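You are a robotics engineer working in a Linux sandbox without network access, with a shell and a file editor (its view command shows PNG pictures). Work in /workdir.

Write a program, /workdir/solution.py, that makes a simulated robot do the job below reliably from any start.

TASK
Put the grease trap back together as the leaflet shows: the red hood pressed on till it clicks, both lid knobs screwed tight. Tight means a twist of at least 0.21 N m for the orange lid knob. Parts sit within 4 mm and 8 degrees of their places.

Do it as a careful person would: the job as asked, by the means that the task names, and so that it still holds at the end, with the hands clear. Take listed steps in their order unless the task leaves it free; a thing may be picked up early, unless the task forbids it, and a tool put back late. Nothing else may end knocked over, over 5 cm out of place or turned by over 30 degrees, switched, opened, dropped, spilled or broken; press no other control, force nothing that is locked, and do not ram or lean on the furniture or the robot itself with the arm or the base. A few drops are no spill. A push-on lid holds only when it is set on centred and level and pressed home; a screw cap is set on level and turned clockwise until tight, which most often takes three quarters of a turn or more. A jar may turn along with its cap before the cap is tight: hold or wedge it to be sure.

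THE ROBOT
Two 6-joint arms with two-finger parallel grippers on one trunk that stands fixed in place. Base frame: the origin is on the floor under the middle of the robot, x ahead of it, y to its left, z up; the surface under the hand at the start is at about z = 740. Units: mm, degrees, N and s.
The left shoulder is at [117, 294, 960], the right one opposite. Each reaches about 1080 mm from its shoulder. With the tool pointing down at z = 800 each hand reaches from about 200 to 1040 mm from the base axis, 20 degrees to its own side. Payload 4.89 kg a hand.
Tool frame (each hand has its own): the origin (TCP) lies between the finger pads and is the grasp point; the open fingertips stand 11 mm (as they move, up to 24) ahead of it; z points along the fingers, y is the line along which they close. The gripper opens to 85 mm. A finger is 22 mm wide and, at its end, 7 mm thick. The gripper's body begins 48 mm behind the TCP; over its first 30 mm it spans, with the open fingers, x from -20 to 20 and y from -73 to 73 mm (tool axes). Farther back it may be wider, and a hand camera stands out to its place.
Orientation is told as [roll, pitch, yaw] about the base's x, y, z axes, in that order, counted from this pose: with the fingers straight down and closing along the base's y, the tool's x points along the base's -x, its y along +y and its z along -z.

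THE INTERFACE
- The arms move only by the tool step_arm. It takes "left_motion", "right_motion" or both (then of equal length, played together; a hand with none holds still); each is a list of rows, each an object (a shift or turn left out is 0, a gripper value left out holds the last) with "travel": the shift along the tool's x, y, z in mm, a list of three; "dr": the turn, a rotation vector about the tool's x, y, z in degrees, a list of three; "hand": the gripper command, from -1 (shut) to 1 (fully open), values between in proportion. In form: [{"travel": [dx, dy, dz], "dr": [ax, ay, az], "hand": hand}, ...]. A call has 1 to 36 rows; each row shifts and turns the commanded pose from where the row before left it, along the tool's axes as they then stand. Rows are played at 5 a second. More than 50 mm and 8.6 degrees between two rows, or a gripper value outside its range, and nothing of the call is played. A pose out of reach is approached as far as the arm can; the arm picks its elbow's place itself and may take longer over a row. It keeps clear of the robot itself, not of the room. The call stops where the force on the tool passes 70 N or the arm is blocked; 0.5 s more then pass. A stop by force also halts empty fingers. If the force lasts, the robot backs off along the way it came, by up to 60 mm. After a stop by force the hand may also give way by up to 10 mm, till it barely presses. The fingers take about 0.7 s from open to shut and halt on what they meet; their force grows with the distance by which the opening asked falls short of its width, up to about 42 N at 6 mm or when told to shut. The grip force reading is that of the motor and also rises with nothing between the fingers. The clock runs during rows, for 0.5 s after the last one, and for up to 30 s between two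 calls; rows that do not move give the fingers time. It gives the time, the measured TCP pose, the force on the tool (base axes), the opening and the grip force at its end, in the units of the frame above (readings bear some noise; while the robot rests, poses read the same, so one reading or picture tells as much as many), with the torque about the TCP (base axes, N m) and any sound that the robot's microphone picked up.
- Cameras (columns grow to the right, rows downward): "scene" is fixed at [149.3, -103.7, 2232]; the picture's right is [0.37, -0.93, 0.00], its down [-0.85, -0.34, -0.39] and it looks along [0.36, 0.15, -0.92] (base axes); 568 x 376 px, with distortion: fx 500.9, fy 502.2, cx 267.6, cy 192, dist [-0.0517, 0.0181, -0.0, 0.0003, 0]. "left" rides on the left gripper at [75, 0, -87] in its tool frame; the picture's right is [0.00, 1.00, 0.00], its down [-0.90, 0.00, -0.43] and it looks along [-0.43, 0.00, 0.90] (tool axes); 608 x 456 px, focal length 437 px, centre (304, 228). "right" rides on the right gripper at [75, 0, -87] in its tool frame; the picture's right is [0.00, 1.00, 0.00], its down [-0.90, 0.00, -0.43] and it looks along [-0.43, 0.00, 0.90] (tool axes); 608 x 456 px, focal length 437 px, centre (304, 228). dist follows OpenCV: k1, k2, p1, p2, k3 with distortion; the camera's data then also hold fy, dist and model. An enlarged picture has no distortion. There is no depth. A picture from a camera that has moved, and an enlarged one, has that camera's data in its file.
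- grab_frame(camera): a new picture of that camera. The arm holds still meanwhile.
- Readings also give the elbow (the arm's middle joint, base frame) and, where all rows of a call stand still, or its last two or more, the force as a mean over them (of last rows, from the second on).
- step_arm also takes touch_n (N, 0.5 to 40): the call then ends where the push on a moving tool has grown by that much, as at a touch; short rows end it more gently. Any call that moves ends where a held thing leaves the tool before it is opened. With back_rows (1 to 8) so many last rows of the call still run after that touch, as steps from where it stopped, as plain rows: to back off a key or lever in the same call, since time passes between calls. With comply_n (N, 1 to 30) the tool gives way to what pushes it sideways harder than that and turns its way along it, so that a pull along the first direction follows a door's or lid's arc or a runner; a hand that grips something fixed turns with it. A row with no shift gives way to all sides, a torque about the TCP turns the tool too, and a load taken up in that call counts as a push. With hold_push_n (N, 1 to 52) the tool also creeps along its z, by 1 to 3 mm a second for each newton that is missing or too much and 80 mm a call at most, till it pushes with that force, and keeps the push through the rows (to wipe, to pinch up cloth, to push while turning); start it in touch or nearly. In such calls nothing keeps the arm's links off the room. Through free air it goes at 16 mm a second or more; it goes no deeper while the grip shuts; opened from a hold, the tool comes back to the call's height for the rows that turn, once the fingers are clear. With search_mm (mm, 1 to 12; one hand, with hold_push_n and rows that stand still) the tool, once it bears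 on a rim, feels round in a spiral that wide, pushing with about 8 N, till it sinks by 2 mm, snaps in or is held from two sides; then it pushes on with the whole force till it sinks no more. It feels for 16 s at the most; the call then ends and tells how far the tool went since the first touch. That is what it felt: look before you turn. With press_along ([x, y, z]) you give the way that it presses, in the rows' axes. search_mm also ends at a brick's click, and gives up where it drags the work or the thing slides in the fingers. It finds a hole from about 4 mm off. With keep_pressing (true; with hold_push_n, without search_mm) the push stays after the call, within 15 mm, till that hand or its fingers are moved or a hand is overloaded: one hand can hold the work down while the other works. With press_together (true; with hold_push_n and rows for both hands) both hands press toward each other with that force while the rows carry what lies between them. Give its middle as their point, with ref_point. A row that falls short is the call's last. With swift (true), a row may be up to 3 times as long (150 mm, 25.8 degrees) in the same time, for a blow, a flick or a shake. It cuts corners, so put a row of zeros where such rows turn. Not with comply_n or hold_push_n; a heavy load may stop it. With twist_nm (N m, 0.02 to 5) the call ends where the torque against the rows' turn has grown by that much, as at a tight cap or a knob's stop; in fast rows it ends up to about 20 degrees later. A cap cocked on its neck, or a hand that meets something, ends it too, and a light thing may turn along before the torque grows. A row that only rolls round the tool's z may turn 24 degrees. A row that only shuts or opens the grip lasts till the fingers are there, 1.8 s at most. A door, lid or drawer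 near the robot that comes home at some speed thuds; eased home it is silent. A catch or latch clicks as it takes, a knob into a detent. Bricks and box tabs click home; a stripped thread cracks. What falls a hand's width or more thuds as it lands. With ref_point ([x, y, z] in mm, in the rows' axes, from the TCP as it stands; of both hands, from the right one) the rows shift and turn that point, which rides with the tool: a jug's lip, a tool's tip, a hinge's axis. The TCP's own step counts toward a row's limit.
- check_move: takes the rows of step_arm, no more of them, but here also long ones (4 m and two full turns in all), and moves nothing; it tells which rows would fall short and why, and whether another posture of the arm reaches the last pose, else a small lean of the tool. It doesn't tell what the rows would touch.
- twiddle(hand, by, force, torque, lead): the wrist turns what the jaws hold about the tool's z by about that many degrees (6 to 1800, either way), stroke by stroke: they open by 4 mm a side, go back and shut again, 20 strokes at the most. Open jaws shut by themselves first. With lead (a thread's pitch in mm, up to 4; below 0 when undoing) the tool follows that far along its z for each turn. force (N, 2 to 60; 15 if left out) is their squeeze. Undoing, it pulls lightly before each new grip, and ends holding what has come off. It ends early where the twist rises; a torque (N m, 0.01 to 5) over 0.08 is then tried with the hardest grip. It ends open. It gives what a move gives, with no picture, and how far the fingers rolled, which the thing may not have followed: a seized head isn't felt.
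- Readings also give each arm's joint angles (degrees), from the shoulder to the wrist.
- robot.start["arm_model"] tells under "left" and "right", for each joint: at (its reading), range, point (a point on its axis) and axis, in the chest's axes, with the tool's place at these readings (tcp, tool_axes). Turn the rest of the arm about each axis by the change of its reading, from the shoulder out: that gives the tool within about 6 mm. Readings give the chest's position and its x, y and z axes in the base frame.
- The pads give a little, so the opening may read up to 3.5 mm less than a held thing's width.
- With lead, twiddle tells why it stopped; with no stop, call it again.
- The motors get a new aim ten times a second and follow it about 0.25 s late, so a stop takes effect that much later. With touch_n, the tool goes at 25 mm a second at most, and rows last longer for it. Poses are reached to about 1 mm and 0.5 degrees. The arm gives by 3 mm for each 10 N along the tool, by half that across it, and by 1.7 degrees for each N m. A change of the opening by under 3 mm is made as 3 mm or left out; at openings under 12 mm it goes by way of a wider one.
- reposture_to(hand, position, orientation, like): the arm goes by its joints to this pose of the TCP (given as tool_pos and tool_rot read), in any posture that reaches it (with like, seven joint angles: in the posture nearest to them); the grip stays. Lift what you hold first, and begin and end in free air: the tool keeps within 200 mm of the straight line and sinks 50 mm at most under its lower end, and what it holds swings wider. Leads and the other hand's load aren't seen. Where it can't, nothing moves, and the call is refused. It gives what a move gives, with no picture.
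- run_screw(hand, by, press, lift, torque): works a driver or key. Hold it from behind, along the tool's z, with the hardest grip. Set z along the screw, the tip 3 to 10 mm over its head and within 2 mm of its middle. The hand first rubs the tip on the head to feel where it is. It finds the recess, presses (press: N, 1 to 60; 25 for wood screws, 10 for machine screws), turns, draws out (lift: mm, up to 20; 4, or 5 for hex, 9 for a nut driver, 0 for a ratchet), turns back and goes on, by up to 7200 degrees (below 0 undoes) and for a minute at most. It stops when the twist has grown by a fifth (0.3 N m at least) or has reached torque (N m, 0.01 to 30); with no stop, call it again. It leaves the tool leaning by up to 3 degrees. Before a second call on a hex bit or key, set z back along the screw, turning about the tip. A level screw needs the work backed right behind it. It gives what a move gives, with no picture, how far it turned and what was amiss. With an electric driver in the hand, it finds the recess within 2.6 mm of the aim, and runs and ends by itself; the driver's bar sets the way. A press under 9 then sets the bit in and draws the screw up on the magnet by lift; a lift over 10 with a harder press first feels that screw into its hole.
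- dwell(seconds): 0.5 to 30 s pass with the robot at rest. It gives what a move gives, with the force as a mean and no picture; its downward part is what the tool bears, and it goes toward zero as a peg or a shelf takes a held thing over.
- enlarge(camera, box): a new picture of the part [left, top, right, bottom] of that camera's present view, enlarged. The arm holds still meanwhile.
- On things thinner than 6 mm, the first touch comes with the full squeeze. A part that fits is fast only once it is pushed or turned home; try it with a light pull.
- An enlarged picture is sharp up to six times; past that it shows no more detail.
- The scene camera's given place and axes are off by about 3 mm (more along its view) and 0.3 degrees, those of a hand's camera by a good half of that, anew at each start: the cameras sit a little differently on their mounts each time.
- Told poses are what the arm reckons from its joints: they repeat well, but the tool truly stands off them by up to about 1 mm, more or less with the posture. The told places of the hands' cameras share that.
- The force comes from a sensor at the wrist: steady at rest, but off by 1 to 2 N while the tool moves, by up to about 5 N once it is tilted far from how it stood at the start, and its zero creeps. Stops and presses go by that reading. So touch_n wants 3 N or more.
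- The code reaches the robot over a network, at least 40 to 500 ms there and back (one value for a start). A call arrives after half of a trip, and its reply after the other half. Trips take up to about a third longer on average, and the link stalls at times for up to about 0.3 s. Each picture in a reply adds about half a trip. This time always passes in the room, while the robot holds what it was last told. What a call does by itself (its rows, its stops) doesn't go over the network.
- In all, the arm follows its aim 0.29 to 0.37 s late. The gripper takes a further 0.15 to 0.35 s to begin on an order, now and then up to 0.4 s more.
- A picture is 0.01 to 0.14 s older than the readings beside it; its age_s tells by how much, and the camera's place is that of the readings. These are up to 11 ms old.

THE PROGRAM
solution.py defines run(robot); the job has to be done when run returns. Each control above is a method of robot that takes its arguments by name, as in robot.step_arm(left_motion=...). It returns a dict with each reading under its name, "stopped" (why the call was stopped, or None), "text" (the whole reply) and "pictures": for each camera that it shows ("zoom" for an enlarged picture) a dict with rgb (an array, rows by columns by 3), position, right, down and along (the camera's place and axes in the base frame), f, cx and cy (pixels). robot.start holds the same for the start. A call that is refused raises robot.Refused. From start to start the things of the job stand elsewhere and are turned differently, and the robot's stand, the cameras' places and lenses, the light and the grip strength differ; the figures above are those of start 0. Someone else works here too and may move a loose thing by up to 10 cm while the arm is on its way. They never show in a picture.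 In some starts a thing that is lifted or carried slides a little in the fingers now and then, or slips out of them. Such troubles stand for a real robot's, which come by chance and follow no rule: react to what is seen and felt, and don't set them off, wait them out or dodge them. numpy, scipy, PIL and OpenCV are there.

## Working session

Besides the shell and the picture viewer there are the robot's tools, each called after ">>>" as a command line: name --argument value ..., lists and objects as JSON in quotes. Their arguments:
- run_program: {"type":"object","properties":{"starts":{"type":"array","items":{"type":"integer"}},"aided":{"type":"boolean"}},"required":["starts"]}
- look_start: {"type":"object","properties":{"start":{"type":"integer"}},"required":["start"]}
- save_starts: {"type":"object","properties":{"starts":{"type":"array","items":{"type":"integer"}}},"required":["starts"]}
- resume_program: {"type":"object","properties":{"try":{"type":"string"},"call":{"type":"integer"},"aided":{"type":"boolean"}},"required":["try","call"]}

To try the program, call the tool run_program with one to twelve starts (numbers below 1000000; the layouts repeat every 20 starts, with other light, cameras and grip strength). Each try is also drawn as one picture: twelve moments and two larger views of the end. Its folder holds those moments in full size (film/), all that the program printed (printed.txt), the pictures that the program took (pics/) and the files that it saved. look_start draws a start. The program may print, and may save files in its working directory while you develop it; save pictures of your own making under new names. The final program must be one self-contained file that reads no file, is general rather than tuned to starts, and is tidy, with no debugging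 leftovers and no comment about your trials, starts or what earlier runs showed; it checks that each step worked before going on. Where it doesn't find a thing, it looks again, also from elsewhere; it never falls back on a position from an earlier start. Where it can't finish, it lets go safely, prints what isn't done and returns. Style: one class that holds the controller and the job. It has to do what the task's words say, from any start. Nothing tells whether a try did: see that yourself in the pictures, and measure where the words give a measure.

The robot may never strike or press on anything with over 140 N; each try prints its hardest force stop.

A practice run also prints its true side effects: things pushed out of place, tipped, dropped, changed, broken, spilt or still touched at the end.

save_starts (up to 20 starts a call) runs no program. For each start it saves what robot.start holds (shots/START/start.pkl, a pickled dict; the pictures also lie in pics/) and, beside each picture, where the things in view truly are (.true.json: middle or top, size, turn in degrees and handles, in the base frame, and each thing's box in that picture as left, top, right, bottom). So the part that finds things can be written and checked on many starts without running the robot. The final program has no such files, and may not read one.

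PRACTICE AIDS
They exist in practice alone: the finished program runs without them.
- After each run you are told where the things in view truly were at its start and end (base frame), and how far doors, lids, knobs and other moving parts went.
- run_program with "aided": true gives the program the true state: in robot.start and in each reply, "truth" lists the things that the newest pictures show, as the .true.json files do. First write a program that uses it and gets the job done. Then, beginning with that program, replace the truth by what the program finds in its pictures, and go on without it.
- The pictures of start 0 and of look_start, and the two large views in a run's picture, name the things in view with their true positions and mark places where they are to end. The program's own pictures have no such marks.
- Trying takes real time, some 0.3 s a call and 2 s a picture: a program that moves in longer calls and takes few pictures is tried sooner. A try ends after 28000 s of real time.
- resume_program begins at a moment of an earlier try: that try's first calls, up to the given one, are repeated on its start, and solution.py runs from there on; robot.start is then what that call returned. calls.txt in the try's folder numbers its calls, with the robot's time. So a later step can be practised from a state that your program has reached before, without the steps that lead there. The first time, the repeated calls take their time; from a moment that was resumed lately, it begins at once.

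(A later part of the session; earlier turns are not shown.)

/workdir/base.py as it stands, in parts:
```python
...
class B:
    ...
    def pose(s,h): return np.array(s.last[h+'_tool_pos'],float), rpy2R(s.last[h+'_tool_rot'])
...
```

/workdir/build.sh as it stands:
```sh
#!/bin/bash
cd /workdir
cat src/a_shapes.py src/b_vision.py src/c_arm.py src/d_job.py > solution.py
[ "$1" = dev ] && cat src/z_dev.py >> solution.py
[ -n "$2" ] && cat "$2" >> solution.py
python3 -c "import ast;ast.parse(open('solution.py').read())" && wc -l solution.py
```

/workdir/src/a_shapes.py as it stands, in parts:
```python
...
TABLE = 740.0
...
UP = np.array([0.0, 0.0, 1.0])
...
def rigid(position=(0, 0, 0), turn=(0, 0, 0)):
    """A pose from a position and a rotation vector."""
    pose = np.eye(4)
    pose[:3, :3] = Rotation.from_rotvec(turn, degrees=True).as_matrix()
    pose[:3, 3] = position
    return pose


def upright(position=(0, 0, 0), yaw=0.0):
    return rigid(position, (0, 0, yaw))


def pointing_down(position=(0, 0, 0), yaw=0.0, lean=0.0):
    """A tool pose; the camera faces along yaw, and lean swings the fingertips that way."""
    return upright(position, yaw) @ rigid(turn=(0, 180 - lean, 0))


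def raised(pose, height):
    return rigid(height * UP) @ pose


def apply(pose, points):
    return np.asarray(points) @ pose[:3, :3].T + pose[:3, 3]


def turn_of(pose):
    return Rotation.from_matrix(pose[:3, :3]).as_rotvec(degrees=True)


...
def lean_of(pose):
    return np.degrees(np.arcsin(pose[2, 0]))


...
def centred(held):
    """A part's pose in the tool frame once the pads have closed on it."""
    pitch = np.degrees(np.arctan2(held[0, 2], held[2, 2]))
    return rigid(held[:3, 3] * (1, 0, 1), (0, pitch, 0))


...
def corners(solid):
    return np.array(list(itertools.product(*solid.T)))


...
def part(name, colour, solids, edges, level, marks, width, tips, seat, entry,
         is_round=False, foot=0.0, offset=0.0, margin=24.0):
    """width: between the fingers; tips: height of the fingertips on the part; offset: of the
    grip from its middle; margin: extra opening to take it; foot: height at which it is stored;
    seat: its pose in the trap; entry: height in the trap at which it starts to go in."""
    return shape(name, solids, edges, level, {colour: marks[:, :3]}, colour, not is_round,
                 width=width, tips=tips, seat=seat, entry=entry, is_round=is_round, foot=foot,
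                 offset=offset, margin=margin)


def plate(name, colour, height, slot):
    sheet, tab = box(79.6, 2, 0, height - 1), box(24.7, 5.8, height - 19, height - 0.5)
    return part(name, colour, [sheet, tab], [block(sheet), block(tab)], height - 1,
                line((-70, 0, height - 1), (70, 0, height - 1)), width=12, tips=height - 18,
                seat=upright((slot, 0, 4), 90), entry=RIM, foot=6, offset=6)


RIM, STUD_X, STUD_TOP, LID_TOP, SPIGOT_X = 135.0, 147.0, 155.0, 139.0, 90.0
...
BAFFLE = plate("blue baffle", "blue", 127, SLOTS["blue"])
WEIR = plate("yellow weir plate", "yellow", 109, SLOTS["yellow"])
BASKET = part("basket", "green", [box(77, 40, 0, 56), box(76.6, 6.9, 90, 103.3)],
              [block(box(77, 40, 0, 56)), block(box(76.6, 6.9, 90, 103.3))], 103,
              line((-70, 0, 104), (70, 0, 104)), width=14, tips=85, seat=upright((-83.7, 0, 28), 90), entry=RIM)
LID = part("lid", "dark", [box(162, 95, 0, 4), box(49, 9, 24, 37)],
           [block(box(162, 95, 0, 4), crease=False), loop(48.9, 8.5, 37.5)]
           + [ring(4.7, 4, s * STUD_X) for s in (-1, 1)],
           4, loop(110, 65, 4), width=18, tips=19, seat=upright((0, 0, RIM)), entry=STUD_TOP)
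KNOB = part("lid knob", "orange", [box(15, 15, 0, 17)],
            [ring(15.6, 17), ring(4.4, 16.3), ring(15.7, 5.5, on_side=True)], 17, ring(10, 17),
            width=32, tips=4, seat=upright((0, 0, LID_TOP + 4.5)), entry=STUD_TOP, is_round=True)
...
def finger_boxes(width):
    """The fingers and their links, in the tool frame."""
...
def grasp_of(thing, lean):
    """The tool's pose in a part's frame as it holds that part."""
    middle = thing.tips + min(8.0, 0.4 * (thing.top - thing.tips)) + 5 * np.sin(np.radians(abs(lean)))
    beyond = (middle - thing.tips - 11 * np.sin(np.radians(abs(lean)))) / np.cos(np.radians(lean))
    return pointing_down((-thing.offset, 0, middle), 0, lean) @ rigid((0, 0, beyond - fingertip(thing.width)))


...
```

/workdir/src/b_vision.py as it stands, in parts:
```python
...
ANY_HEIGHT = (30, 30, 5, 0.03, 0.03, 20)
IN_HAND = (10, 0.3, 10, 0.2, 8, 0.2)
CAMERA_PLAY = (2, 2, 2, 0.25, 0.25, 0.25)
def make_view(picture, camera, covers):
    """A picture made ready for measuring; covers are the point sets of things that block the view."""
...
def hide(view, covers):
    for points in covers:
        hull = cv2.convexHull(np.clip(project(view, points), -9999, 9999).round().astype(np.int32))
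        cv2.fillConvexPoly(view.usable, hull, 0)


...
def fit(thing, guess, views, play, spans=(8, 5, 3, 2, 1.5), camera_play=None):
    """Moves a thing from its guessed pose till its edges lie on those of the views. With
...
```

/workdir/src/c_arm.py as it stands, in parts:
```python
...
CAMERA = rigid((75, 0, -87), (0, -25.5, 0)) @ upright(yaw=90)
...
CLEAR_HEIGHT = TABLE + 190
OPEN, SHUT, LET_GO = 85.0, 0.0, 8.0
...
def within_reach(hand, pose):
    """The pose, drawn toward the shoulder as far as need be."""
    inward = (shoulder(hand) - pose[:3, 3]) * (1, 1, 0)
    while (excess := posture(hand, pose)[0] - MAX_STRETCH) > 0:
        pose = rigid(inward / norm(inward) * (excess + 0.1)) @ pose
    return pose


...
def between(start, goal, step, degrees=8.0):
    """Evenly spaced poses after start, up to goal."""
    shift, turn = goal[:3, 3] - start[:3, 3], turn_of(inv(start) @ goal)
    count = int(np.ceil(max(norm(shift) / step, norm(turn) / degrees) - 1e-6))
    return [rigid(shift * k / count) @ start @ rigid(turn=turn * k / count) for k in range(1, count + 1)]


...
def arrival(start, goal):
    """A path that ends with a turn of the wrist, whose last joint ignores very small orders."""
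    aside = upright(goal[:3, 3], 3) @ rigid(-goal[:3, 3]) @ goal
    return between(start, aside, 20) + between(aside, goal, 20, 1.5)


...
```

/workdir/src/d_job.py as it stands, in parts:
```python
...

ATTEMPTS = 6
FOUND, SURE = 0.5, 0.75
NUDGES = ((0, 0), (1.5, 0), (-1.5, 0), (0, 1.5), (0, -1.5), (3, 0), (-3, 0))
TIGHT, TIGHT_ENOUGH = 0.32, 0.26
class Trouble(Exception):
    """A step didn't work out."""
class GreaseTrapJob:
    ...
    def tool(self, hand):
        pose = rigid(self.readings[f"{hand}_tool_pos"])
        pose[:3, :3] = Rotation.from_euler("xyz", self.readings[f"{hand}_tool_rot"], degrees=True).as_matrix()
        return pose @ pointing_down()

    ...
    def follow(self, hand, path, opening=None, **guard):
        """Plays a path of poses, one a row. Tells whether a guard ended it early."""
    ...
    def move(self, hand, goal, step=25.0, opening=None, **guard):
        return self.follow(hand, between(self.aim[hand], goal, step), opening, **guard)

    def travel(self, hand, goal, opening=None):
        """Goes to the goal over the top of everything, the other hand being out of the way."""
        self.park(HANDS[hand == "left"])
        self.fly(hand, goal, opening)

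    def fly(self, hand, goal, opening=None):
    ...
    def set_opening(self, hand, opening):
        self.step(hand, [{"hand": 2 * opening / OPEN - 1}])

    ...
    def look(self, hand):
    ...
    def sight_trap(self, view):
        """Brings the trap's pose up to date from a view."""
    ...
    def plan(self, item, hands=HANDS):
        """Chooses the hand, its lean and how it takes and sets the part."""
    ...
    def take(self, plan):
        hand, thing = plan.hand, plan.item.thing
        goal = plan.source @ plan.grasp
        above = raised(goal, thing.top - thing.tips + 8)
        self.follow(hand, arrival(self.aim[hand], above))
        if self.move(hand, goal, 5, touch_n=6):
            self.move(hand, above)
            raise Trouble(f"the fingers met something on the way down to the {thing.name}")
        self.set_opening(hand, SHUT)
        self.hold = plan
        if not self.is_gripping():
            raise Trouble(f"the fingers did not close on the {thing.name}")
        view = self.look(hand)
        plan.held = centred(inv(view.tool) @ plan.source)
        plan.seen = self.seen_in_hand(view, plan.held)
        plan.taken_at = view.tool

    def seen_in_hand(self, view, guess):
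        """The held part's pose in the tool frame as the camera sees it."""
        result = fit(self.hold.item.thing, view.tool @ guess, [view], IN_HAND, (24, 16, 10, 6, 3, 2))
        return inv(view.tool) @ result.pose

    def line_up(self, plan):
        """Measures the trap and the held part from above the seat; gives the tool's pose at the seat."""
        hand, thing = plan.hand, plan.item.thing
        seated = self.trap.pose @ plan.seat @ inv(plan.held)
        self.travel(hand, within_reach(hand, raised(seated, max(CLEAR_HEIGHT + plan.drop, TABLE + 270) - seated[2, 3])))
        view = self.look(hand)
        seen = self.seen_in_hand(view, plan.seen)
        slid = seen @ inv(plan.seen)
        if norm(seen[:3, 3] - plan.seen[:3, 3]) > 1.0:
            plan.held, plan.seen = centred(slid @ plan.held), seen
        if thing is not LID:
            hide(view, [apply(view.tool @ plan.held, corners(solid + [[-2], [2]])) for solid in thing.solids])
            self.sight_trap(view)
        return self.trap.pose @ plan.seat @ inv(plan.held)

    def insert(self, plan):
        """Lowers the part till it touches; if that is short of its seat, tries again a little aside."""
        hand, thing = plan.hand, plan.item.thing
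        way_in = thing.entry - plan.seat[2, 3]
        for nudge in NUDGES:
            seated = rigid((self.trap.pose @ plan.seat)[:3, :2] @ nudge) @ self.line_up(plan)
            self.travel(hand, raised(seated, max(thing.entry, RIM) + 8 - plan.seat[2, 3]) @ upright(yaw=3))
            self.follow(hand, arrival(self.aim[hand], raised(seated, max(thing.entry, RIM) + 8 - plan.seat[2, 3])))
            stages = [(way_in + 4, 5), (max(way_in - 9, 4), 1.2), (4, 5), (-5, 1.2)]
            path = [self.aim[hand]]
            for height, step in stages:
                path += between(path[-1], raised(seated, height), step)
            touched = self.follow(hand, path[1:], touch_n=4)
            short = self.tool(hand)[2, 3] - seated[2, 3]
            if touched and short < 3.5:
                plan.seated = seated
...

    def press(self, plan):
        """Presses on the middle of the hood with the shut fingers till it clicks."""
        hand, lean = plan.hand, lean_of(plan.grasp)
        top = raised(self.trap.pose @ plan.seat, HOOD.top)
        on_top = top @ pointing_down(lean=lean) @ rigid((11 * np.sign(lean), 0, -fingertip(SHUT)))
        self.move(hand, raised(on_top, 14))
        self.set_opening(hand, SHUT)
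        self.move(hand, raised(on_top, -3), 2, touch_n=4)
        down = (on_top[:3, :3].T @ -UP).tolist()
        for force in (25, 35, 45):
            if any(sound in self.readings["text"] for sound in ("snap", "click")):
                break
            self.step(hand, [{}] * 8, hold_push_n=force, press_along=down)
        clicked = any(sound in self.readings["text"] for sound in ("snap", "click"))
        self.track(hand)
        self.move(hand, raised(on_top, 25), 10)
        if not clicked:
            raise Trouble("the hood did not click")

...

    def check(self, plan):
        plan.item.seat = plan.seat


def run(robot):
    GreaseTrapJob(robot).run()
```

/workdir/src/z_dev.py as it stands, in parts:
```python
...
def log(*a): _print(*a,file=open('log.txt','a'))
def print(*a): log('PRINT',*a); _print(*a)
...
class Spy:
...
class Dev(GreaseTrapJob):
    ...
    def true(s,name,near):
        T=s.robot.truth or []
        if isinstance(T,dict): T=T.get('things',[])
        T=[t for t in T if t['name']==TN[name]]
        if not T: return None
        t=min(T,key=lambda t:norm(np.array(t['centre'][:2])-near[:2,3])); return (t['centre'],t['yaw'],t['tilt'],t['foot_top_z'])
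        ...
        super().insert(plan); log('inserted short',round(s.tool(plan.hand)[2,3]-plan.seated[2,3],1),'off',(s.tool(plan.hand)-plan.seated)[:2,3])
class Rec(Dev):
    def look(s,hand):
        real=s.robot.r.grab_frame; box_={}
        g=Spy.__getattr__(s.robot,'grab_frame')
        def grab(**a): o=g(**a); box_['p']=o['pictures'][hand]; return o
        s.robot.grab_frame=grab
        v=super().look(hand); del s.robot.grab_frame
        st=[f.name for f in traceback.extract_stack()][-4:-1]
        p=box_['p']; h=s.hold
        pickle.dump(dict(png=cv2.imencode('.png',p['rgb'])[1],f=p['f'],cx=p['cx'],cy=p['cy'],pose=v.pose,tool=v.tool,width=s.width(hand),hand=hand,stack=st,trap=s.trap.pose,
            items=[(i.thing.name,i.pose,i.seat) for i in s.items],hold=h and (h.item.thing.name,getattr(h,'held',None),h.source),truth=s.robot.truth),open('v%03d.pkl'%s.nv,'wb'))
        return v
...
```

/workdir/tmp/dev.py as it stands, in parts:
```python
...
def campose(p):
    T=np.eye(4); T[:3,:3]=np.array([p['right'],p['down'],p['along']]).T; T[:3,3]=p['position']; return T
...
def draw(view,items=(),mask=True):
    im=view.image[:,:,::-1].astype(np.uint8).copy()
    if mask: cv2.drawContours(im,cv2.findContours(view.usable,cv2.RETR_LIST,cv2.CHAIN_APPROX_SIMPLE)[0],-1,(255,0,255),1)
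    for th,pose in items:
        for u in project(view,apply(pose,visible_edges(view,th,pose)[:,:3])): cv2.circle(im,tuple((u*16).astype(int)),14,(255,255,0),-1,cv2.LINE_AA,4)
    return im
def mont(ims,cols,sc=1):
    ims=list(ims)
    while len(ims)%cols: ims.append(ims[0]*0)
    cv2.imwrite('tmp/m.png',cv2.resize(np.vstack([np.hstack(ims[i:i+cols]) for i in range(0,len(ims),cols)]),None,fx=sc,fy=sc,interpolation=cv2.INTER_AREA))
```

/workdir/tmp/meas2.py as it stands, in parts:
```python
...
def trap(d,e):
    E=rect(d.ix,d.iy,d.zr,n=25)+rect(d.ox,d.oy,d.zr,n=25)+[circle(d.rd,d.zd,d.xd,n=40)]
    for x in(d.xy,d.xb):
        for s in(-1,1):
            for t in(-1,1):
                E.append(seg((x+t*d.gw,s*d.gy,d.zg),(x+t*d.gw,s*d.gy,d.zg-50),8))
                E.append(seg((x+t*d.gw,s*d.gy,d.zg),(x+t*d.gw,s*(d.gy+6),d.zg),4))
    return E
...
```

```bash
cd /workdir; cut -c1-190 runs/013_start3/log.txt | awk '/PLAN hood/{f=1} f' | sed -n 28,135p | grep -v "view "
```

```text
   #63 137.9 l 5 {} [649.8, -95.6, 954.9] [0.0, 0.0, -93.0] F [0.8, 0.2, -0.2] [-0.03, 0.11, -0.01] w 0.0
TRUE ([651.0, -84.0, 845.0], -130.0, 0, [832.0, 858.0]) ([656.0, 6.0, 817.0], -93.0, 0, [740.0, 895.0])
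PLAN blue baffle left lean 0 cost 4.2 yaws -6 -3
   #65 141.8 l 15 {} [655.9, 279.1, 955.0] [-0.2, 0.0, -6.0] F [-0.1, 0.6, -0.2] [-0.07, -0.02, -0.02] w 85.2
   cand blue baffle [(0.92, 662.0, 277.3, -5.9), (0.88, 662.0, 277.3, 174.1), (0.59, 669.9, 276.4, 174.1)]
   #67 143.7 l 4 {} [656.0, 278.2, 911.9] [-0.2, 0.1, -6.0] F [0.7, 0.2, -0.4] [-0.04, 0.12, 0.0] w 36.0
   cand blue baffle [(0.86, 662.4, 277.2, -5.8), (0.81, 662.4, 277.2, 174.2), (0.57, 671.9, 276.3, 174.0)]
   #69 145.7 l 5 {} [656.7, 277.9, 905.4] [-0.2, 0.2, -5.7] F [0.1, 0.4, 0.2] [-0.07, 0.01, -0.01] w 36.0
   #70 148.0 l 8 {'touch_n': 6} [656.5, 278.1, 879.6] [-0.2, 0.2, -5.7] F [-0.2, 0.0, -0.2] [0.0, -0.03, 0.01] w 36.0
   #71 149.6 l 1 {} [656.5, 278.1, 879.7] [0.3, -0.1, -5.7] F [0.0, -0.1, 0.4] [0.04, -0.04, 0.03] w 12.0
inhand 0.77 vs held [-0.28, -0.2, 0.09, -0.02, 0.04, -0.17] believed [662.5 278.1 746.2] ([662.0, 277.0, 809.0], -96.0, 0, [746.0, 873.0])
   #73 153.9 l 17 {} [646.6, -40.9, 1063.0] [0.1, -0.2, -3.3] F [0.2, 0.5, -0.7] [-0.07, 0.05, 0.0] w 12.0
inhand 0.78 vs held [-1.11, -0.26, 1.06, -0.03, 0.17, -0.17] believed [652.9 -41.1 929.5] ([652.0, -41.0, 993.0], -93.0, 0, [929.0, 1056.0])
trap 0.98 [655.8   5.1 740.9] -93.07 change [0.04, -0.02, 0.26, -0.0, 0.01, -0.09]
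   #75 156.3 l 7 {} [647.8, -40.3, 1015.6] [0.0, -0.4, -6.2] F [-0.3, 0.1, -0.5] [-0.02, -0.03, -0.01] w 12.0
   #76 158.1 l 5 {} [647.8, -40.3, 1015.8] [0.0, -0.4, -3.1] F [-0.1, 0.0, -1.0] [0.0, -0.01, -0.01] w 12.0
   #77 165.7 l 34 {'touch_n': 4} [647.8, -40.5, 891.4] [0.0, -0.4, -3.1] F [0.1, 0.1, -0.9] [-0.04, 0.01, 0.01] w 12.0
   #78 168.1 l 12 {'touch_n': 4} [648.6, -40.7, 877.8] [0.0, -0.2, -3.1] F [0.4, 0.1, 0.3] [-0.04, 0.12, 0.0] w 12.0 stopped in row 9 (left hand): the force on the tool changed by as much as
inserted short 0.4 off [ 0.8 -0.2]
   #79 169.5 l 1 {} [648.0, -40.0, 877.9] [0.0, -0.2, -3.1] F [-0.3, 0.4, 0.2] [-0.08, -0.04, 0.0] w 19.9
   #80 171.3 l 5 {} [647.8, -40.1, 907.4] [0.0, -0.2, -3.1] F [-0.4, -0.2, -0.7] [-0.01, -0.06, -0.03] w 19.9
   #81 173.0 l 5 {} [648.2, -40.6, 967.1] [0.0, -0.2, -3.1] F [0.2, 0.2, -0.4] [-0.04, 0.01, -0.02] w 19.9
TRUE ([654.0, -41.0, 807.0], -93.0, 0, [744.0, 871.0]) ([656.0, 6.0, 817.0], -93.0, 0, [740.0, 895.0])
PLAN yellow weir plate left lean 0 cost 0.1 yaws -6 -3
   #83 176.6 l 13 {} [660.1, 328.4, 956.6] [0.3, -0.1, -5.7] F [-0.1, -0.2, 0.2] [0.01, -0.03, -0.04] w 85.2
   cand yellow weir plate [(0.87, 668.2, 326.8, -5.8), (0.83, 668.2, 326.8, 174.2)]
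   #85 178.6 l 5 {} [661.7, 327.7, 895.2] [0.3, 0.1, -5.7] F [-0.6, 0.1, -0.5] [-0.03, -0.1, -0.01] w 36.0
   cand yellow weir plate [(0.78, 667.3, 327.2, -5.8), (0.78, 667.3, 327.1, 174.2), (0.52, 650.5, 328.9, 174.2)]
   #87 180.6 l 5 {} [661.1, 327.8, 888.3] [0.3, 0.2, -5.7] F [0.3, 0.0, 0.3] [-0.01, 0.04, 0.01] w 36.0
   #88 183.0 l 8 {'touch_n': 6} [661.1, 328.0, 862.3] [0.0, -0.2, -5.7] F [0.5, 0.0, 0.3] [-0.01, 0.06, 0.0] w 36.0
   #89 184.6 l 1 {} [661.1, 328.0, 862.3] [0.1, -0.2, -5.7] F [0.4, 0.0, 0.3] [0.0, 0.04, 0.0] w 12.0
inhand 0.79 vs held [0.37, -0.13, 0.0, 0.02, -0.01, -0.11] believed [667.3 327.4 746.1] ([667.0, 327.0, 800.0], -96.0, 0, [746.0, 855.0])
   #91 188.9 l 17 {} [650.6, 38.9, 1045.9] [-0.1, -0.1, -3.1] F [0.0, 0.3, -0.8] [-0.07, 0.01, -0.02] w 12.0
inhand 0.76 vs held [-0.67, -0.15, 1.77, 0.03, -0.04, -0.13] believed [656.6  38.4 929.7] ([656.0, 38.0, 984.0], -93.0, 0, [929.0, 1039.0])
trap 0.95 [656.1   5.5 741. ] -93.02 change [-0.43, 0.31, 0.13, -0.01, 0.01, 0.05]
   #93 191.1 l 6 {} [652.7, 40.1, 998.7] [0.0, -0.1, -5.9] F [-0.2, 0.3, -1.3] [-0.06, -0.04, 0.01] w 12.0
   #94 192.8 l 5 {} [652.6, 40.1, 998.2] [0.0, -0.1, -3.1] F [0.3, 0.4, -0.5] [-0.08, 0.07, 0.0] w 12.0
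   #95 200.4 l 34 {'touch_n': 4} [652.9, 39.6, 874.0] [0.0, -0.1, -3.1] F [-0.5, 0.4, -0.9] [-0.08, -0.05, 0.0] w 12.0
   #96 202.7 l 12 {'touch_n': 4} [652.7, 39.5, 860.2] [0.0, -0.2, -3.2] F [0.0, 0.2, 1.1] [-0.03, -0.06, -0.01] w 12.0 stopped in row 8 (left hand): the force on the tool changed by as much 
inserted short 0.8 off [-0.  -0.2]
   #97 204.1 l 1 {} [652.7, 39.5, 860.2] [0.0, -0.2, -3.1] F [0.3, 0.2, 0.2] [-0.03, 0.04, 0.0] w 19.9
   #98 205.9 l 5 {} [652.9, 39.5, 889.9] [0.0, -0.2, -3.1] F [0.2, -0.1, 0.0] [0.0, 0.02, -0.02] w 19.9
   #99 207.7 l 5 {} [653.0, 39.4, 949.9] [0.0, -0.2, -3.1] F [0.7, 0.0, -0.4] [-0.02, 0.08, -0.02] w 19.9
TRUE ([659.0, 39.0, 798.0], -93.0, 0, [744.0, 853.0]) ([656.0, 6.0, 817.0], -93.0, 0, [740.0, 895.0])
PLAN basket left lean 0 cost 2.8 yaws -79 -3
   #101 211.2 l 13 {} [817.6, 400.4, 955.1] [0.0, 0.0, -78.9] F [-0.1, -0.4, -0.6] [0.03, -0.03, 0.01] w 85.2
   cand basket [(0.99, 818.8, 398.1, -79.2), (0.87, 818.8, 398.0, 100.8), (0.74, 813.3, 426.7, 100.7)]
   #103 213.2 l 5 {} [819.2, 398.2, 883.7] [0.1, -0.4, -79.4] F [-0.1, -0.5, -0.1] [0.03, -0.03, 0.01] w 37.9
   cand basket [(0.96, 818.6, 398.1, -79.2), (0.75, 819.0, 395.1, 100.9), (0.54, 823.2, 372.7, 100.9)]
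   #105 215.2 l 5 {} [818.4, 397.8, 876.3] [0.1, 0.3, -79.1] F [-0.3, 0.0, -0.1] [-0.01, -0.01, 0.03] w 37.9
   #106 217.6 l 8 {'touch_n': 6} [818.6, 397.9, 850.1] [0.1, 0.3, -79.1] F [0.7, -0.4, 0.5] [0.04, 0.09, -0.01] w 37.9
   #107 219.2 l 1 {} [818.6, 397.9, 850.1] [0.1, 0.3, -79.1] F [0.4, -0.1, 0.1] [0.01, 0.07, -0.01] w 13.9
inhand 0.97 vs held [0.18, -0.11, -0.26, 0.14, -0.06, -0.05] believed [818.8 398.1 740.8] ([819.0, 398.0, 792.0], -169.0, 0, [740.0, 844.0])
   #109 223.9 l 19 {} [660.0, 89.1, 1039.3] [0.0, 0.1, -3.1] F [0.6, -0.6, -1.2] [0.09, 0.1, -0.02] w 13.9
inhand 0.92 vs held [-0.64, -0.26, 0.1, 0.03, 0.02, -0.07] believed [660.1  89.  930. ] ([660.0, 89.0, 981.0], -93.0, 0, [929.0, 1034.0])
trap 0.94 [656.3   5.6 740.7] -93.11 change [-0.09, 0.17, -0.3, -0.0, 0.0, -0.09]
   #111 226.2 l 7 {} [660.7, 88.7, 993.4] [0.0, 0.0, -6.1] F [0.0, -0.4, -0.5] [0.05, 0.0, -0.01] w 13.9
   #112 228.0 l 5 {} [660.7, 88.7, 992.9] [0.0, 0.0, -3.3] F [-0.2, 0.2, -0.8] [-0.06, -0.03, 0.01] w 13.9
   #113 235.6 l 34 {'touch_n': 4} [660.9, 89.4, 880.3] [0.0, 0.0, -3.3] F [0.1, 0.1, -1.2] [-0.03, 0.01, 0.01] w 13.9
   #114 237.8 l 7 {'touch_n': 4} [660.8, 89.3, 874.0] [0.0, 0.0, -3.3] F [1.0, 0.0, -0.3] [0.01, 0.14, 0.02] w 13.9
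PRINT The basket stopped -4 mm short of its seat.
   #115 240.6 l 10 {} [660.6, 89.4, 1039.8] [0.2, 0.4, -2.8] F [0.0, -0.2, -0.9] [0.03, 0.0, 0.0] w 13.9
inhand 0.88 vs held [-1.45, -0.22, -0.28, 0.02, 0.83, -0.01] believed [660.2  89.6 930.5] ([660.0, 90.0, 982.0], -93.0, 0, [929.0, 1034.0])
trap 0.99 [656.2   5.5 740.6] -93.12 change [0.07, -0.07, -0.12, 0.0, 0.0, -0.01]
   #117 242.7 l 6 {} [661.5, 89.3, 993.0] [-0.3, -0.5, -5.8] F [0.4, 0.0, -0.9] [0.0, 0.06, 0.0] w 13.9
   #118 244.5 l 5 {} [662.4, 88.6, 992.8] [0.1, -0.7, -3.0] F [0.4, 0.2, -1.2] [-0.03, 0.06, 0.01] w 13.9
   #119 252.1 l 34 {'touch_n': 4} [661.8, 89.0, 879.1] [0.1, -0.7, -3.0] F [0.0, 0.3, -0.5] [-0.06, 0.02, 0.01] w 13.9
   #120 254.2 l 7 {'touch_n': 4} [661.9, 88.7, 873.8] [0.1, -0.7, -3.0] F [0.4, 0.3, -0.7] [-0.05, 0.05, -0.01] w 13.9
PRINT The basket stopped -4 mm short of its seat.
   #121 257.0 l 10 {} [660.9, 89.5, 1039.7] [-0.1, -0.5, -3.0] F [-0.1, -0.2, -1.0] [0.02, -0.01, -0.02] w 13.9
inhand 0.91 vs held [0.88, -0.26, -0.31, -0.0, 0.03, -0.01] believed [660.5  89.3 930.4] ([661.0, 89.0, 982.0], -93.0, 1, [929.0, 1035.0])
trap 0.98 [656.5   5.6 740.6] -93.1 change [-0.07, 0.3, 0.03, 0.0, 0.0, 0.02]
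   #123 259.1 l 6 {} [659.0, 89.7, 993.4] [0.0, -0.6, -6.4] F [0.4, 0.1, -0.3] [-0.02, 0.04, 0.01] w 13.9
   #124 260.9 l 5 {} [659.4, 89.4, 992.5] [0.0, -0.5, -3.3] F [-0.2, 0.0, -0.8] [-0.01, -0.03, 0.0] w 13.9
   #125 268.5 l 34 {'touch_n': 4} [659.3, 89.5, 879.8] [-0.2, -0.9, -3.3] F [-0.4, 0.1, -0.8] [-0.03, -0.05, 0.0] w 13.9
   #126 270.7 l 7 {'touch_n': 4} [659.4, 89.1, 873.6] [-0.2, -0.8, -3.3] F [0.3, -0.5, -0.8] [0.07, 0.09, 0.01] w 13.9
PRINT The basket stopped -4 mm short of its seat.
   #127 273.5 l 10 {} [661.3, 88.6, 1040.2] [0.0, -0.8, -3.0] F [0.0, -0.1, -1.1] [0.01, 0.0, -0.01] w 13.9
inhand 0.96 vs held [1.81, -0.27, 0.18, -0.02, -1.05, -0.01] believed [661.5  88.5 930.9] ([662.0, 88.0, 982.0], -93.0, 1, [929.0, 1035.0])
trap 0.92 [656.3   5.7 740.6] -93.12 change [-0.14, -0.22, 0.02, 0.0, -0.0, -0.02]
   #129 275.6 l 6 {} [661.1, 90.5, 992.7] [-0.1, 0.2, -5.8] F [0.9, -0.4, -0.9] [0.07, 0.12, 0.0] w 13.9
   #130 277.4 l 5 {} [661.1, 90.5, 993.0] [0.0, 0.2, -3.0] F [0.1, -0.6, -1.5] [0.08, 0.01, -0.01] w 13.9
   #131 285.0 l 34 {'touch_n': 4} [660.6, 91.1, 879.7] [0.0, 0.2, -3.0] F [-0.1, -0.2, -0.7] [0.02, -0.01, -0.01] w 13.9
   #132 287.1 l 7 {'touch_n': 4} [660.7, 91.3, 873.6] [0.0, 0.2, -3.0] F [-0.4, -0.1, -1.4] [0.02, -0.07, 0.0] w 13.9
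PRINT The basket stopped -4 mm short of its seat.
   #133 289.9 l 10 {} [661.2, 88.7, 1039.8] [0.0, 0.2, -3.0] F [0.6, 0.5, -1.3] [-0.08, 0.08, -0.03] w 13.9
inhand 0.92 vs held [-0.86, -0.28, -0.21, -0.0, -0.02, -0.02] believed [661.   88.5 930.9] ([661.0, 89.0, 982.0], -93.0, 0, [930.0, 1034.0])
trap 0.97 [656.5   5.5 740.5] -93.16 change [0.21, 0.21, -0.11, -0.0, 0.0, -0.03]
   #135 292.1 l 6 {} [662.3, 87.3, 992.6] [0.0, 0.4, -6.3] F [0.3, 0.1, -0.9] [-0.03, 0.05, 0.0] w 13.9
```

```bash
cd /workdir
cat > tmp/t_slide.py <<'E'
exec(open('tmp/dev.py').read()); exec(open('src/c_arm.py').read())
ims=[]
for n,th,z,w in(('blue',BAFFLE,127.3,12),('yel',WEIR,109.3,12),('bask',BASKET,109.3,14),('lid',LID,43.7,18),('knob',KNOB,25.5,32)):
    ref=None
    for s in 'guot':
        p=pickle.load(open(f'runs/009_start0/{n}{s}.pkl','rb')); cam=campose(p); tool=cam@inv(CAMERA)
        v=make_view(p,cam,[apply(tool,corners(b)) for b in finger_boxes(w)])
        g=inv(pointing_down((0,0,z))) if ref is None else ref
        r=fit(th,tool@g,[v],(10,1,10,.2,8,.2) if ref is None else IN_HAND,(24,16,10,6,3,2)); h=inv(tool)@r.pose
        if ref is None: ref=h
        d=inv(ref)@h; print(n,s,round(r.support,2),d[:3,3].round(1),turn_of(d).round(1)); ims.append(draw(v,[(th,r.pose)],False))
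mont(ims[:12],4,.65)
E
python3 tmp/t_slide.py
cat > tmp/x2.py <<'E'
def run(robot):
    j=Rec(Spy(robot)); j.move('left',raised(j.aim['left'],-30),1.5,touch_n=4); j.set_opening('left',22); j.move('left',raised(j.aim['left'],100)); j.look('left')
E
./build.sh dev tmp/x2.py
```

```text
blue g 0.66 [0. 0. 0.] [ 0. -0.  0.]
blue u 0.65 [0.1 0.  0.1] [-0.  -0.1 -0. ]
blue o 0.69 [ 2.8 -0.   0.6] [ 0.  -2.9 -0.1]
blue t 0.77 [ 0.  -0.  -6.1] [ 0.  -0.3 -0.1]
yel g 0.68 [0. 0. 0.] [ 0. -0.  0.]
yel u 0.66 [ 0.6  0.  -0.4] [-0.  -0.2 -0. ]
yel o 0.66 [0.2 0.  0.7] [-0.  -0.2 -0. ]
yel t 0.65 [0.2 0.  0.6] [-0.  -0.2 -0.1]
bask g 0.98 [0. 0. 0.] [ 0. -0. -0.]
bask u 0.99 [ 0.1  0.1 -0. ] [ 0. -0. -0.]
bask o 0.92 [-3.5  0.2 -5.3] [ 0.1  0.8 -0.2]
bask t 0.93 [ 0.4  0.  -4.8] [-0.  -0.3 -0.2]
lid g 0.97 [0. 0. 0.] [-0. -0. -0.]
lid u 0.97 [ 0.2 -0.  -0. ] [-0.  0. -0.]
lid o 1.0 [-1.6 -0.   0. ] [-0.   0.2  0. ]
lid t 1.0 [-1.4 -0.1 -0. ] [-0.1 -0.   0. ]
knob g 0.96 [-0.  0.  0.] [-0. -0.  0.]
knob u 0.94 [ 0.4 -0.  -0.3] [-0.  -0.6 -0. ]
knob o 0.93 [-0.1 -0.1  0.2] [-0.  -0.2  0. ]
knob t 0.9 [-0.2 -0.1  0.7] [-0.  -0.6 -0. ]
1027 solution.py
```

>>> resume_program --try "runs/013_start3" --call 114 --aided true

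```text
start 3: the program ran to its end; ended at 243 s after 4 calls; force stops 0; side effects: none; picture: runs/014_start3/film.png
truly, at the start (base frame, mm): steel grease trap middle [656.0, 6.0, 817.0], turned -93.0 degrees; yellow weir plate middle [667.0, 327.0, 800.0], turned -96.0 degrees; blue baffle middle [662.0, 278.0, 809.0], turned -96.0 degrees; green strainer basket middle [819.0, 398.0, 792.0], turned -169.0 degrees; white standpipe middle [493.0, 232.0, 769.0], turned -81.0 degrees; grey trap lid middle [623.0, -279.0, 759.0], turned 3.0 degrees; red pipe hood middle [564.0, 443.0, 753.0], turned -17.0 degrees; orange lid knob middle [464.0, 134.0, 748.0], turned -139.0 degrees; orange lid knob middle [526.0, -441.0, 748.0], turned -107.0 degrees; baffle stand middle [664.0, 302.0, 756.0], turned -96.0 degrees; blue stacking post middle [620.0, 630.0, 775.0], turned -90.0 degrees; blue stacking post middle [690.0, 630.0, 775.0], turned -90.0 degrees; yellow divider middle [615.0, 696.0, 776.0], turned 0.0 degrees; yellow divider middle [615.0, 732.0, 776.0], turned 0.0 degrees
truly, at the end (base frame, mm): steel grease trap middle [656.0, 6.0, 817.0], turned -93.0 degrees; yellow weir plate middle [659.0, 39.0, 798.0], turned -93.0 degrees; blue baffle middle [654.0, -41.0, 807.0], turned -93.0 degrees; green strainer basket middle [661.0, 89.0, 814.0], turned -93.0 degrees; white standpipe middle [651.0, -84.0, 813.0], turned -164.0 degrees; grey trap lid middle [623.0, -279.0, 759.0], turned 3.0 degrees; red pipe hood middle [651.0, -84.0, 845.0], turned -130.0 degrees; orange lid knob middle [526.0, -441.0, 748.0], turned -107.0 degrees; leaflet middle [927.0, 34.0, 873.0], turned -83.0 degrees; baffle stand middle [664.0,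 302.0, 756.0], turned -96.0 degrees
```

View /workdir/tmp/m.png

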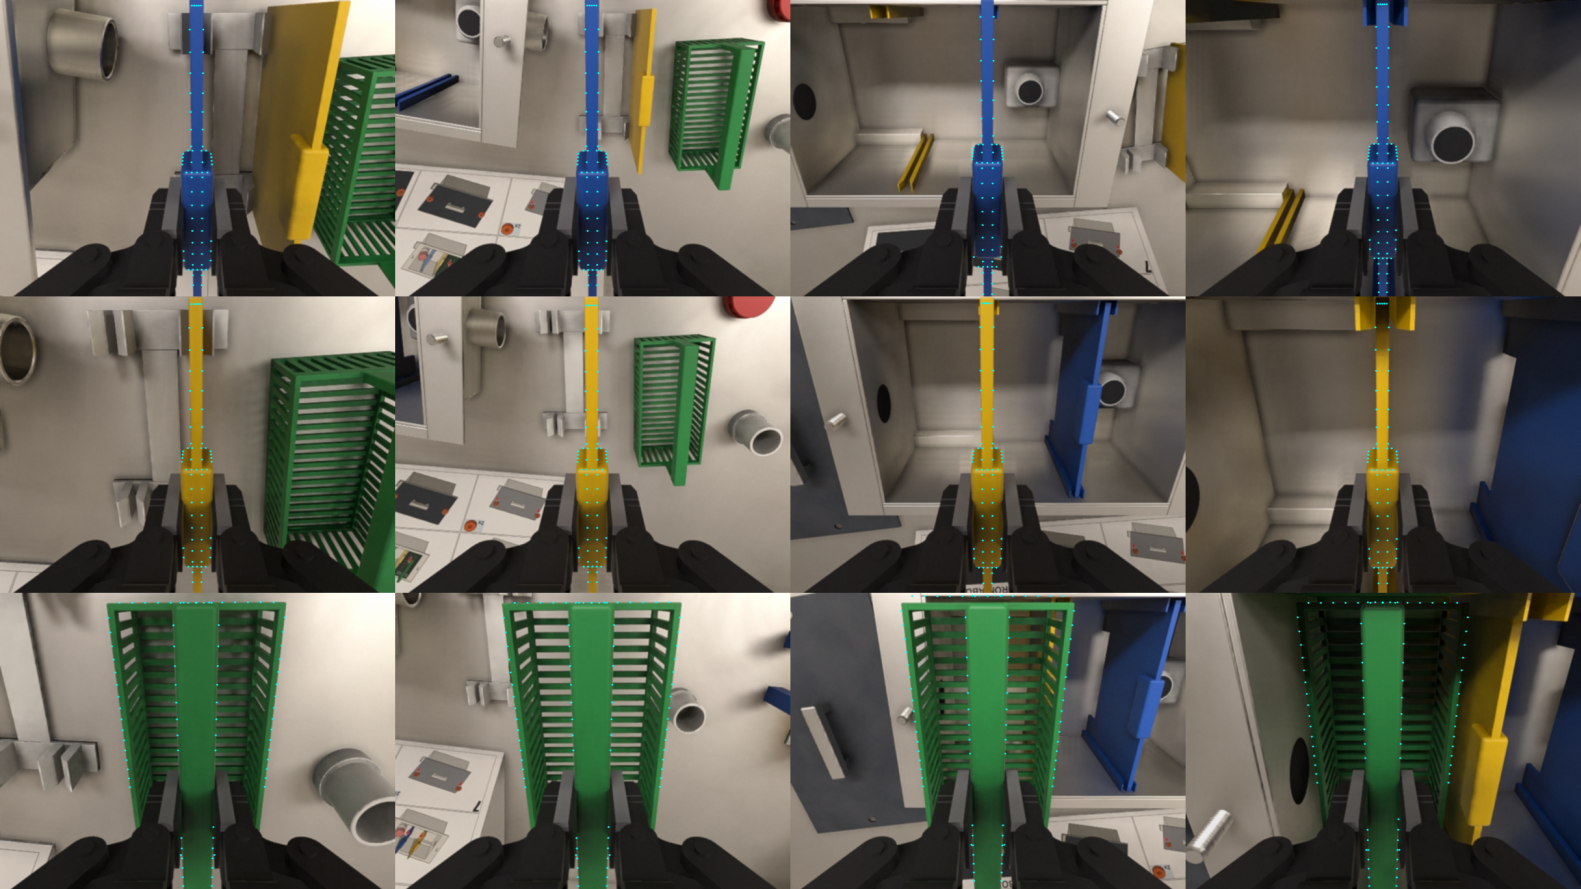

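```bash
cd /workdir
cat > tmp/ed.py <<'E'
A,B,C,D,Z=['/workdir/src/'+x for x in('a_shapes.py','b_vision.py','c_arm.py','d_job.py','z_dev.py')]
def sub(f,a,b,n=1):
    s=open(f).read(); assert a in s,(f,a); open(f,'w').write(s.replace(a,b) if n==0 else s.replace(a,b,n))
def cut(f,a,b,new):
    s=open(f).read(); i=s.index(a); j=s.index(b,i+1) if b else len(s); open(f,'w').write(s[:i]+new+s[j:])
E
python3 - <<'E'
exec(open('/workdir/tmp/ed.py').read())
sub(A,"np.degrees(np.arcsin(pose[2, 0]))","-np.degrees(np.arcsin(pose[2, 0]))")
sub(A,"(-83.7, 0, 28)","(-83.7, 0, 22)")
sub(A,", foot=6, offset=6)",", foot=6)")
sub(A,"foot=0.0, offset=0.0, margin","foot=0.0, margin")
sub(A,"""height of the fingertips on the part; offset: of the
    grip from its middle; margin: extra opening to take it; foot: height at which it is stored;
    seat: its pose in the trap; entry: height in the trap at which it starts to go in.""","""height of the fingertips on the part; margin: extra
    opening to take it; foot: height at which it is stored; seat: its pose in the trap;
    entry: height in the trap at which it starts to go in.""")
sub(A,"offset=offset, margin=margin","margin=margin")
sub(A,"(-thing.offset, 0, middle)","(0, 0, middle)")
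sub(B,"IN_HAND = (10, 0.3, 10, 0.2, 8, 0.2)","IN_HAND = (1.0, 0.5, 1.5, 0.1, 0.1, 0.2)\nSLIDING = (0.05, 0.2, 1.5, 0.05, 0.05, 0.1)")
cut(D,"        view = self.look(hand)\n        plan.held = centred","    def press(self",'''        view = self.look(hand)
        plan.taken_at, plan.held = view.tool, centred(inv(view.tool) @ plan.source)
        plan.seen = inv(view.tool) @ fit(thing, view.tool @ plan.held, [view], IN_HAND, (5, 3, 2)).pose

    def sight_held(self, plan, view):
        """Takes account of how far the held part has slid down in the fingers."""
        thing, seen = plan.item.thing, view.tool @ plan.seen
        results = [fit(thing, raised(seen, -depth), [view], SLIDING, (4, 2))
                   for depth in np.arange(-2, thing.top - thing.tips, 2)]
        best = max(results, key=lambda result: result.support - abs(result.pose[2, 3] - seen[2, 3]) / 400)
        slide = rigid((inv(seen) @ best.pose)[2, 3] * UP)
        if abs(slide[2, 3]) > 1.2:
            plan.held, plan.seen = plan.held @ slide, plan.seen @ slide

    def seated(self, plan):
        """The tool's pose when the held part is on its seat."""
        return self.trap.pose @ plan.seat @ inv(plan.held)

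    def line_up(self, plan):
        """Measures the trap and the held part from high over the seat."""
        hand, thing, seated = plan.hand, plan.item.thing, self.seated(plan)
        self.travel(hand, within_reach(hand, raised(seated, max(CLEAR_HEIGHT + plan.drop, TABLE + 270) - seated[2, 3])))
        view = self.look(hand)
        self.sight_held(plan, view)
        if thing is not LID:
            hide(view, [apply(view.tool @ plan.held, corners(solid + [[-2], [2]])) for solid in thing.solids])
            self.sight_trap(view)

    def insert(self, plan):
        """Lowers the part till it touches; if that is short of its seat, tries again a little aside."""
        hand, thing = plan.hand, plan.item.thing
        way_in = thing.entry - plan.seat[2, 3]
        for nudge in NUDGES:
            self.line_up(plan)
            goal = rigid((self.trap.pose @ plan.seat)[:3, :2] @ nudge) @ self.seated(plan)
            self.follow(hand, arrival(self.aim[hand], raised(goal, max(thing.entry, RIM) + 10 - plan.seat[2, 3])))
            path = [self.aim[hand]]
            for height, step in ((way_in + 4, 5), (max(way_in - 9, 4), 1.2), (4, 5), (-6, 1.2)):
                path += between(path[-1], raised(goal, height), step)
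            self.follow(hand, path[1:], touch_n=4)
            if self.height_over_seat(plan) > 2.5:
                self.sight_held(plan, self.look(hand))
            if abs(self.height_over_seat(plan)) < 3.5:
                return
            print(f"The {thing.name} stopped {self.height_over_seat(plan):.0f} mm over its seat.")
        raise Trouble(f"the {thing.name} does not go in")

    def height_over_seat(self, plan):
        return self.tool(plan.hand)[2, 3] - self.seated(plan)[2, 3]

''')
sub(D,"rigid((11 * np.sign(lean), 0,","rigid((-11 * (lean > 1), 0,")
cut(D,"    def check(self","def run(robot",'''    def check(self, plan):
        """Looks whether the part sits in its place."""
        hand, item = plan.hand, plan.item
        self.fly(hand, within_reach(hand, raised(self.aim[hand], TABLE + 280 - self.aim[hand][2, 3])), OPEN)
        view = self.look(hand)
        item.seat = plan.seat


''')
cut(Z,"    def seen_in_hand","class Rec",'''    def sight_held(s,plan,view):
        old=plan.held; super().sight_held(plan,view); r=fit(plan.item.thing,view.tool@plan.seen,[view],SLIDING,(2,))
        log('inhand',round(r.support,2),'slid',round((inv(old)@plan.held)[2,3],1),'believed',(view.tool@plan.held)[:3,3],s.true(plan.item.thing.name,view.tool))
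    def insert(s,plan):
        super().insert(plan); log('inserted over',round(s.height_over_seat(plan),1),'off',(s.tool(plan.hand)-s.seated(plan))[:2,3])
    def check(s,plan):
        super().check(plan); log('TRUE',s.true(plan.item.thing.name,s.tool(plan.hand)),s.true('trap',s.tool(plan.hand)))
''')
sub(D,"ATTEMPTS = 6","ATTEMPTS = 4")
sub(D,"NUDGES = ((0, 0), (1.5, 0), (-1.5, 0), (0, 1.5), (0, -1.5), (3, 0), (-3, 0))","NUDGES = ((0, 0), (1.5, 0), (-1.5, 0))")
E
cat > tmp/x1.py <<'E'
class EXTRA(Rec):
    def tighten(s,plan):
        h=plan.hand; s.follow(h,[s.aim[h]])
        for i in range(16 if s.items[-1] is plan.item else 8):
            k=s.aim[h]@plan.held; T=upright(k[:3,3],-3)@rigid(-k[:3,3])@s.aim[h]
            s.step(h,[{'travel':(inv(s.aim[h])@T)[:3,3].tolist(),'dr':turn_of(inv(s.aim[h])@T).tolist()},{},{},{}]); s.aim[h]=T
E
./build.sh dev tmp/x1.py
```

```text
1043 solution.py
```

>>> run_program --starts '[0,2]' --aided true

```text
start 0: the program ran to its end; ended at 755 s after 300 calls; force stops 0; side effects: none; picture: runs/015_start0/film.png
truly, at the start (base frame, mm): steel grease trap middle [641.0, 68.0, 817.0], turned 83.0 degrees; yellow weir plate middle [709.0, 337.0, 800.0], turned -87.0 degrees; blue baffle middle [712.0, 287.0, 809.0], turned -87.0 degrees; green strainer basket middle [733.0, 433.0, 792.0], turned 96.0 degrees; white standpipe middle [768.0, 555.0, 769.0], turned 116.0 degrees; grey trap lid middle [684.0, -225.0, 759.0], turned 1.0 degrees; red pipe hood middle [580.0, 427.0, 753.0], turned 165.0 degrees; orange lid knob middle [544.0, 308.0, 748.0], turned -120.0 degrees; orange lid knob middle [755.0, -416.0, 748.0], turned -174.0 degrees; blue stacking post middle [670.0, 680.0, 775.0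], turned -90.0 degrees; red clip middle [600.0, 675.0, 752.0], turned -90.0 degrees; blue stacking post middle [740.0, 680.0, 775.0], turned -90.0 degrees; yellow divider middle [665.0, 746.0, 776.0], turned 0.0 degrees; baffle stand middle [710.0, 312.0, 756.0], turned -87.0 degrees; yellow divider middle [665.0, 782.0, 776.0], turned 0.0 degrees; yellow divider middle [665.0, 818.0, 776.0], turned 0.0 degrees
truly, at the end (base frame, mm): steel grease trap middle [641.0, 68.0, 817.0], turned 83.0 degrees; grey trap lid middle [641.0, 68.0, 894.0], turned 83.0 degrees; orange lid knob middle [660.0, 214.0, 887.0], turned -138.0 degrees; orange lid knob middle [622.0, -78.0, 887.0], turned -180.0 degrees; red clip middle [600.0, 675.0, 752.0], turned -90.0 degrees; yellow divider middle [665.0, 746.0, 776.0], turned 0.0 degrees; yellow divider middle [665.0, 782.0, 776.0], turned 0.0 degrees; blue stacking post middle [670.0, 680.0, 775.0], turned -90.0 degrees; yellow divider middle [665.0, 818.0, 776.0], turned 0.0 degrees
The lid knob stopped 8 mm over its seat.
The lid knob stopped 9 mm over its seat.
The lid knob stopped 9 mm over its seat.
Trouble: the lid knob does not go in
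The grease trap is back together.

start 2: the program ran to its end; ended at 802 s after 368 calls; force stops 0; side effects: none; picture: runs/015_start2/film.png
truly, at the start (base frame, mm): steel grease trap middle [813.0, 75.0, 817.0], turned -6.0 degrees; yellow weir plate middle [892.0, 393.0, 800.0], turned -116.0 degrees; blue baffle middle [870.0, 348.0, 809.0], turned -116.0 degrees; green strainer basket middle [843.0, 562.0, 792.0], turned -101.0 degrees; white standpipe middle [591.0, 83.0, 769.0], turned 177.0 degrees; grey trap lid middle [741.0, -160.0, 759.0], turned 1.0 degrees; red pipe hood middle [699.0, 250.0, 753.0], turned 115.0 degrees; orange lid knob middle [704.0, 510.0, 748.0], turned 45.0 degrees; orange lid knob middle [878.0, -325.0, 748.0], turned -29.0 degrees
truly, at the end (base frame, mm): steel grease trap middle [813.0, 75.0, 817.0], turned -6.0 degrees; grey trap lid middle [814.0, 76.0, 894.0], turned -6.0 degrees; orange lid knob middle [959.0, 60.0, 887.0], turned -18.0 degrees; orange lid knob middle [667.0, 91.0, 887.0], turned -13.0 degrees
The lid knob stopped 9 mm over its seat.
The lid knob stopped 10 mm over its seat.
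The grease trap is back together.
```

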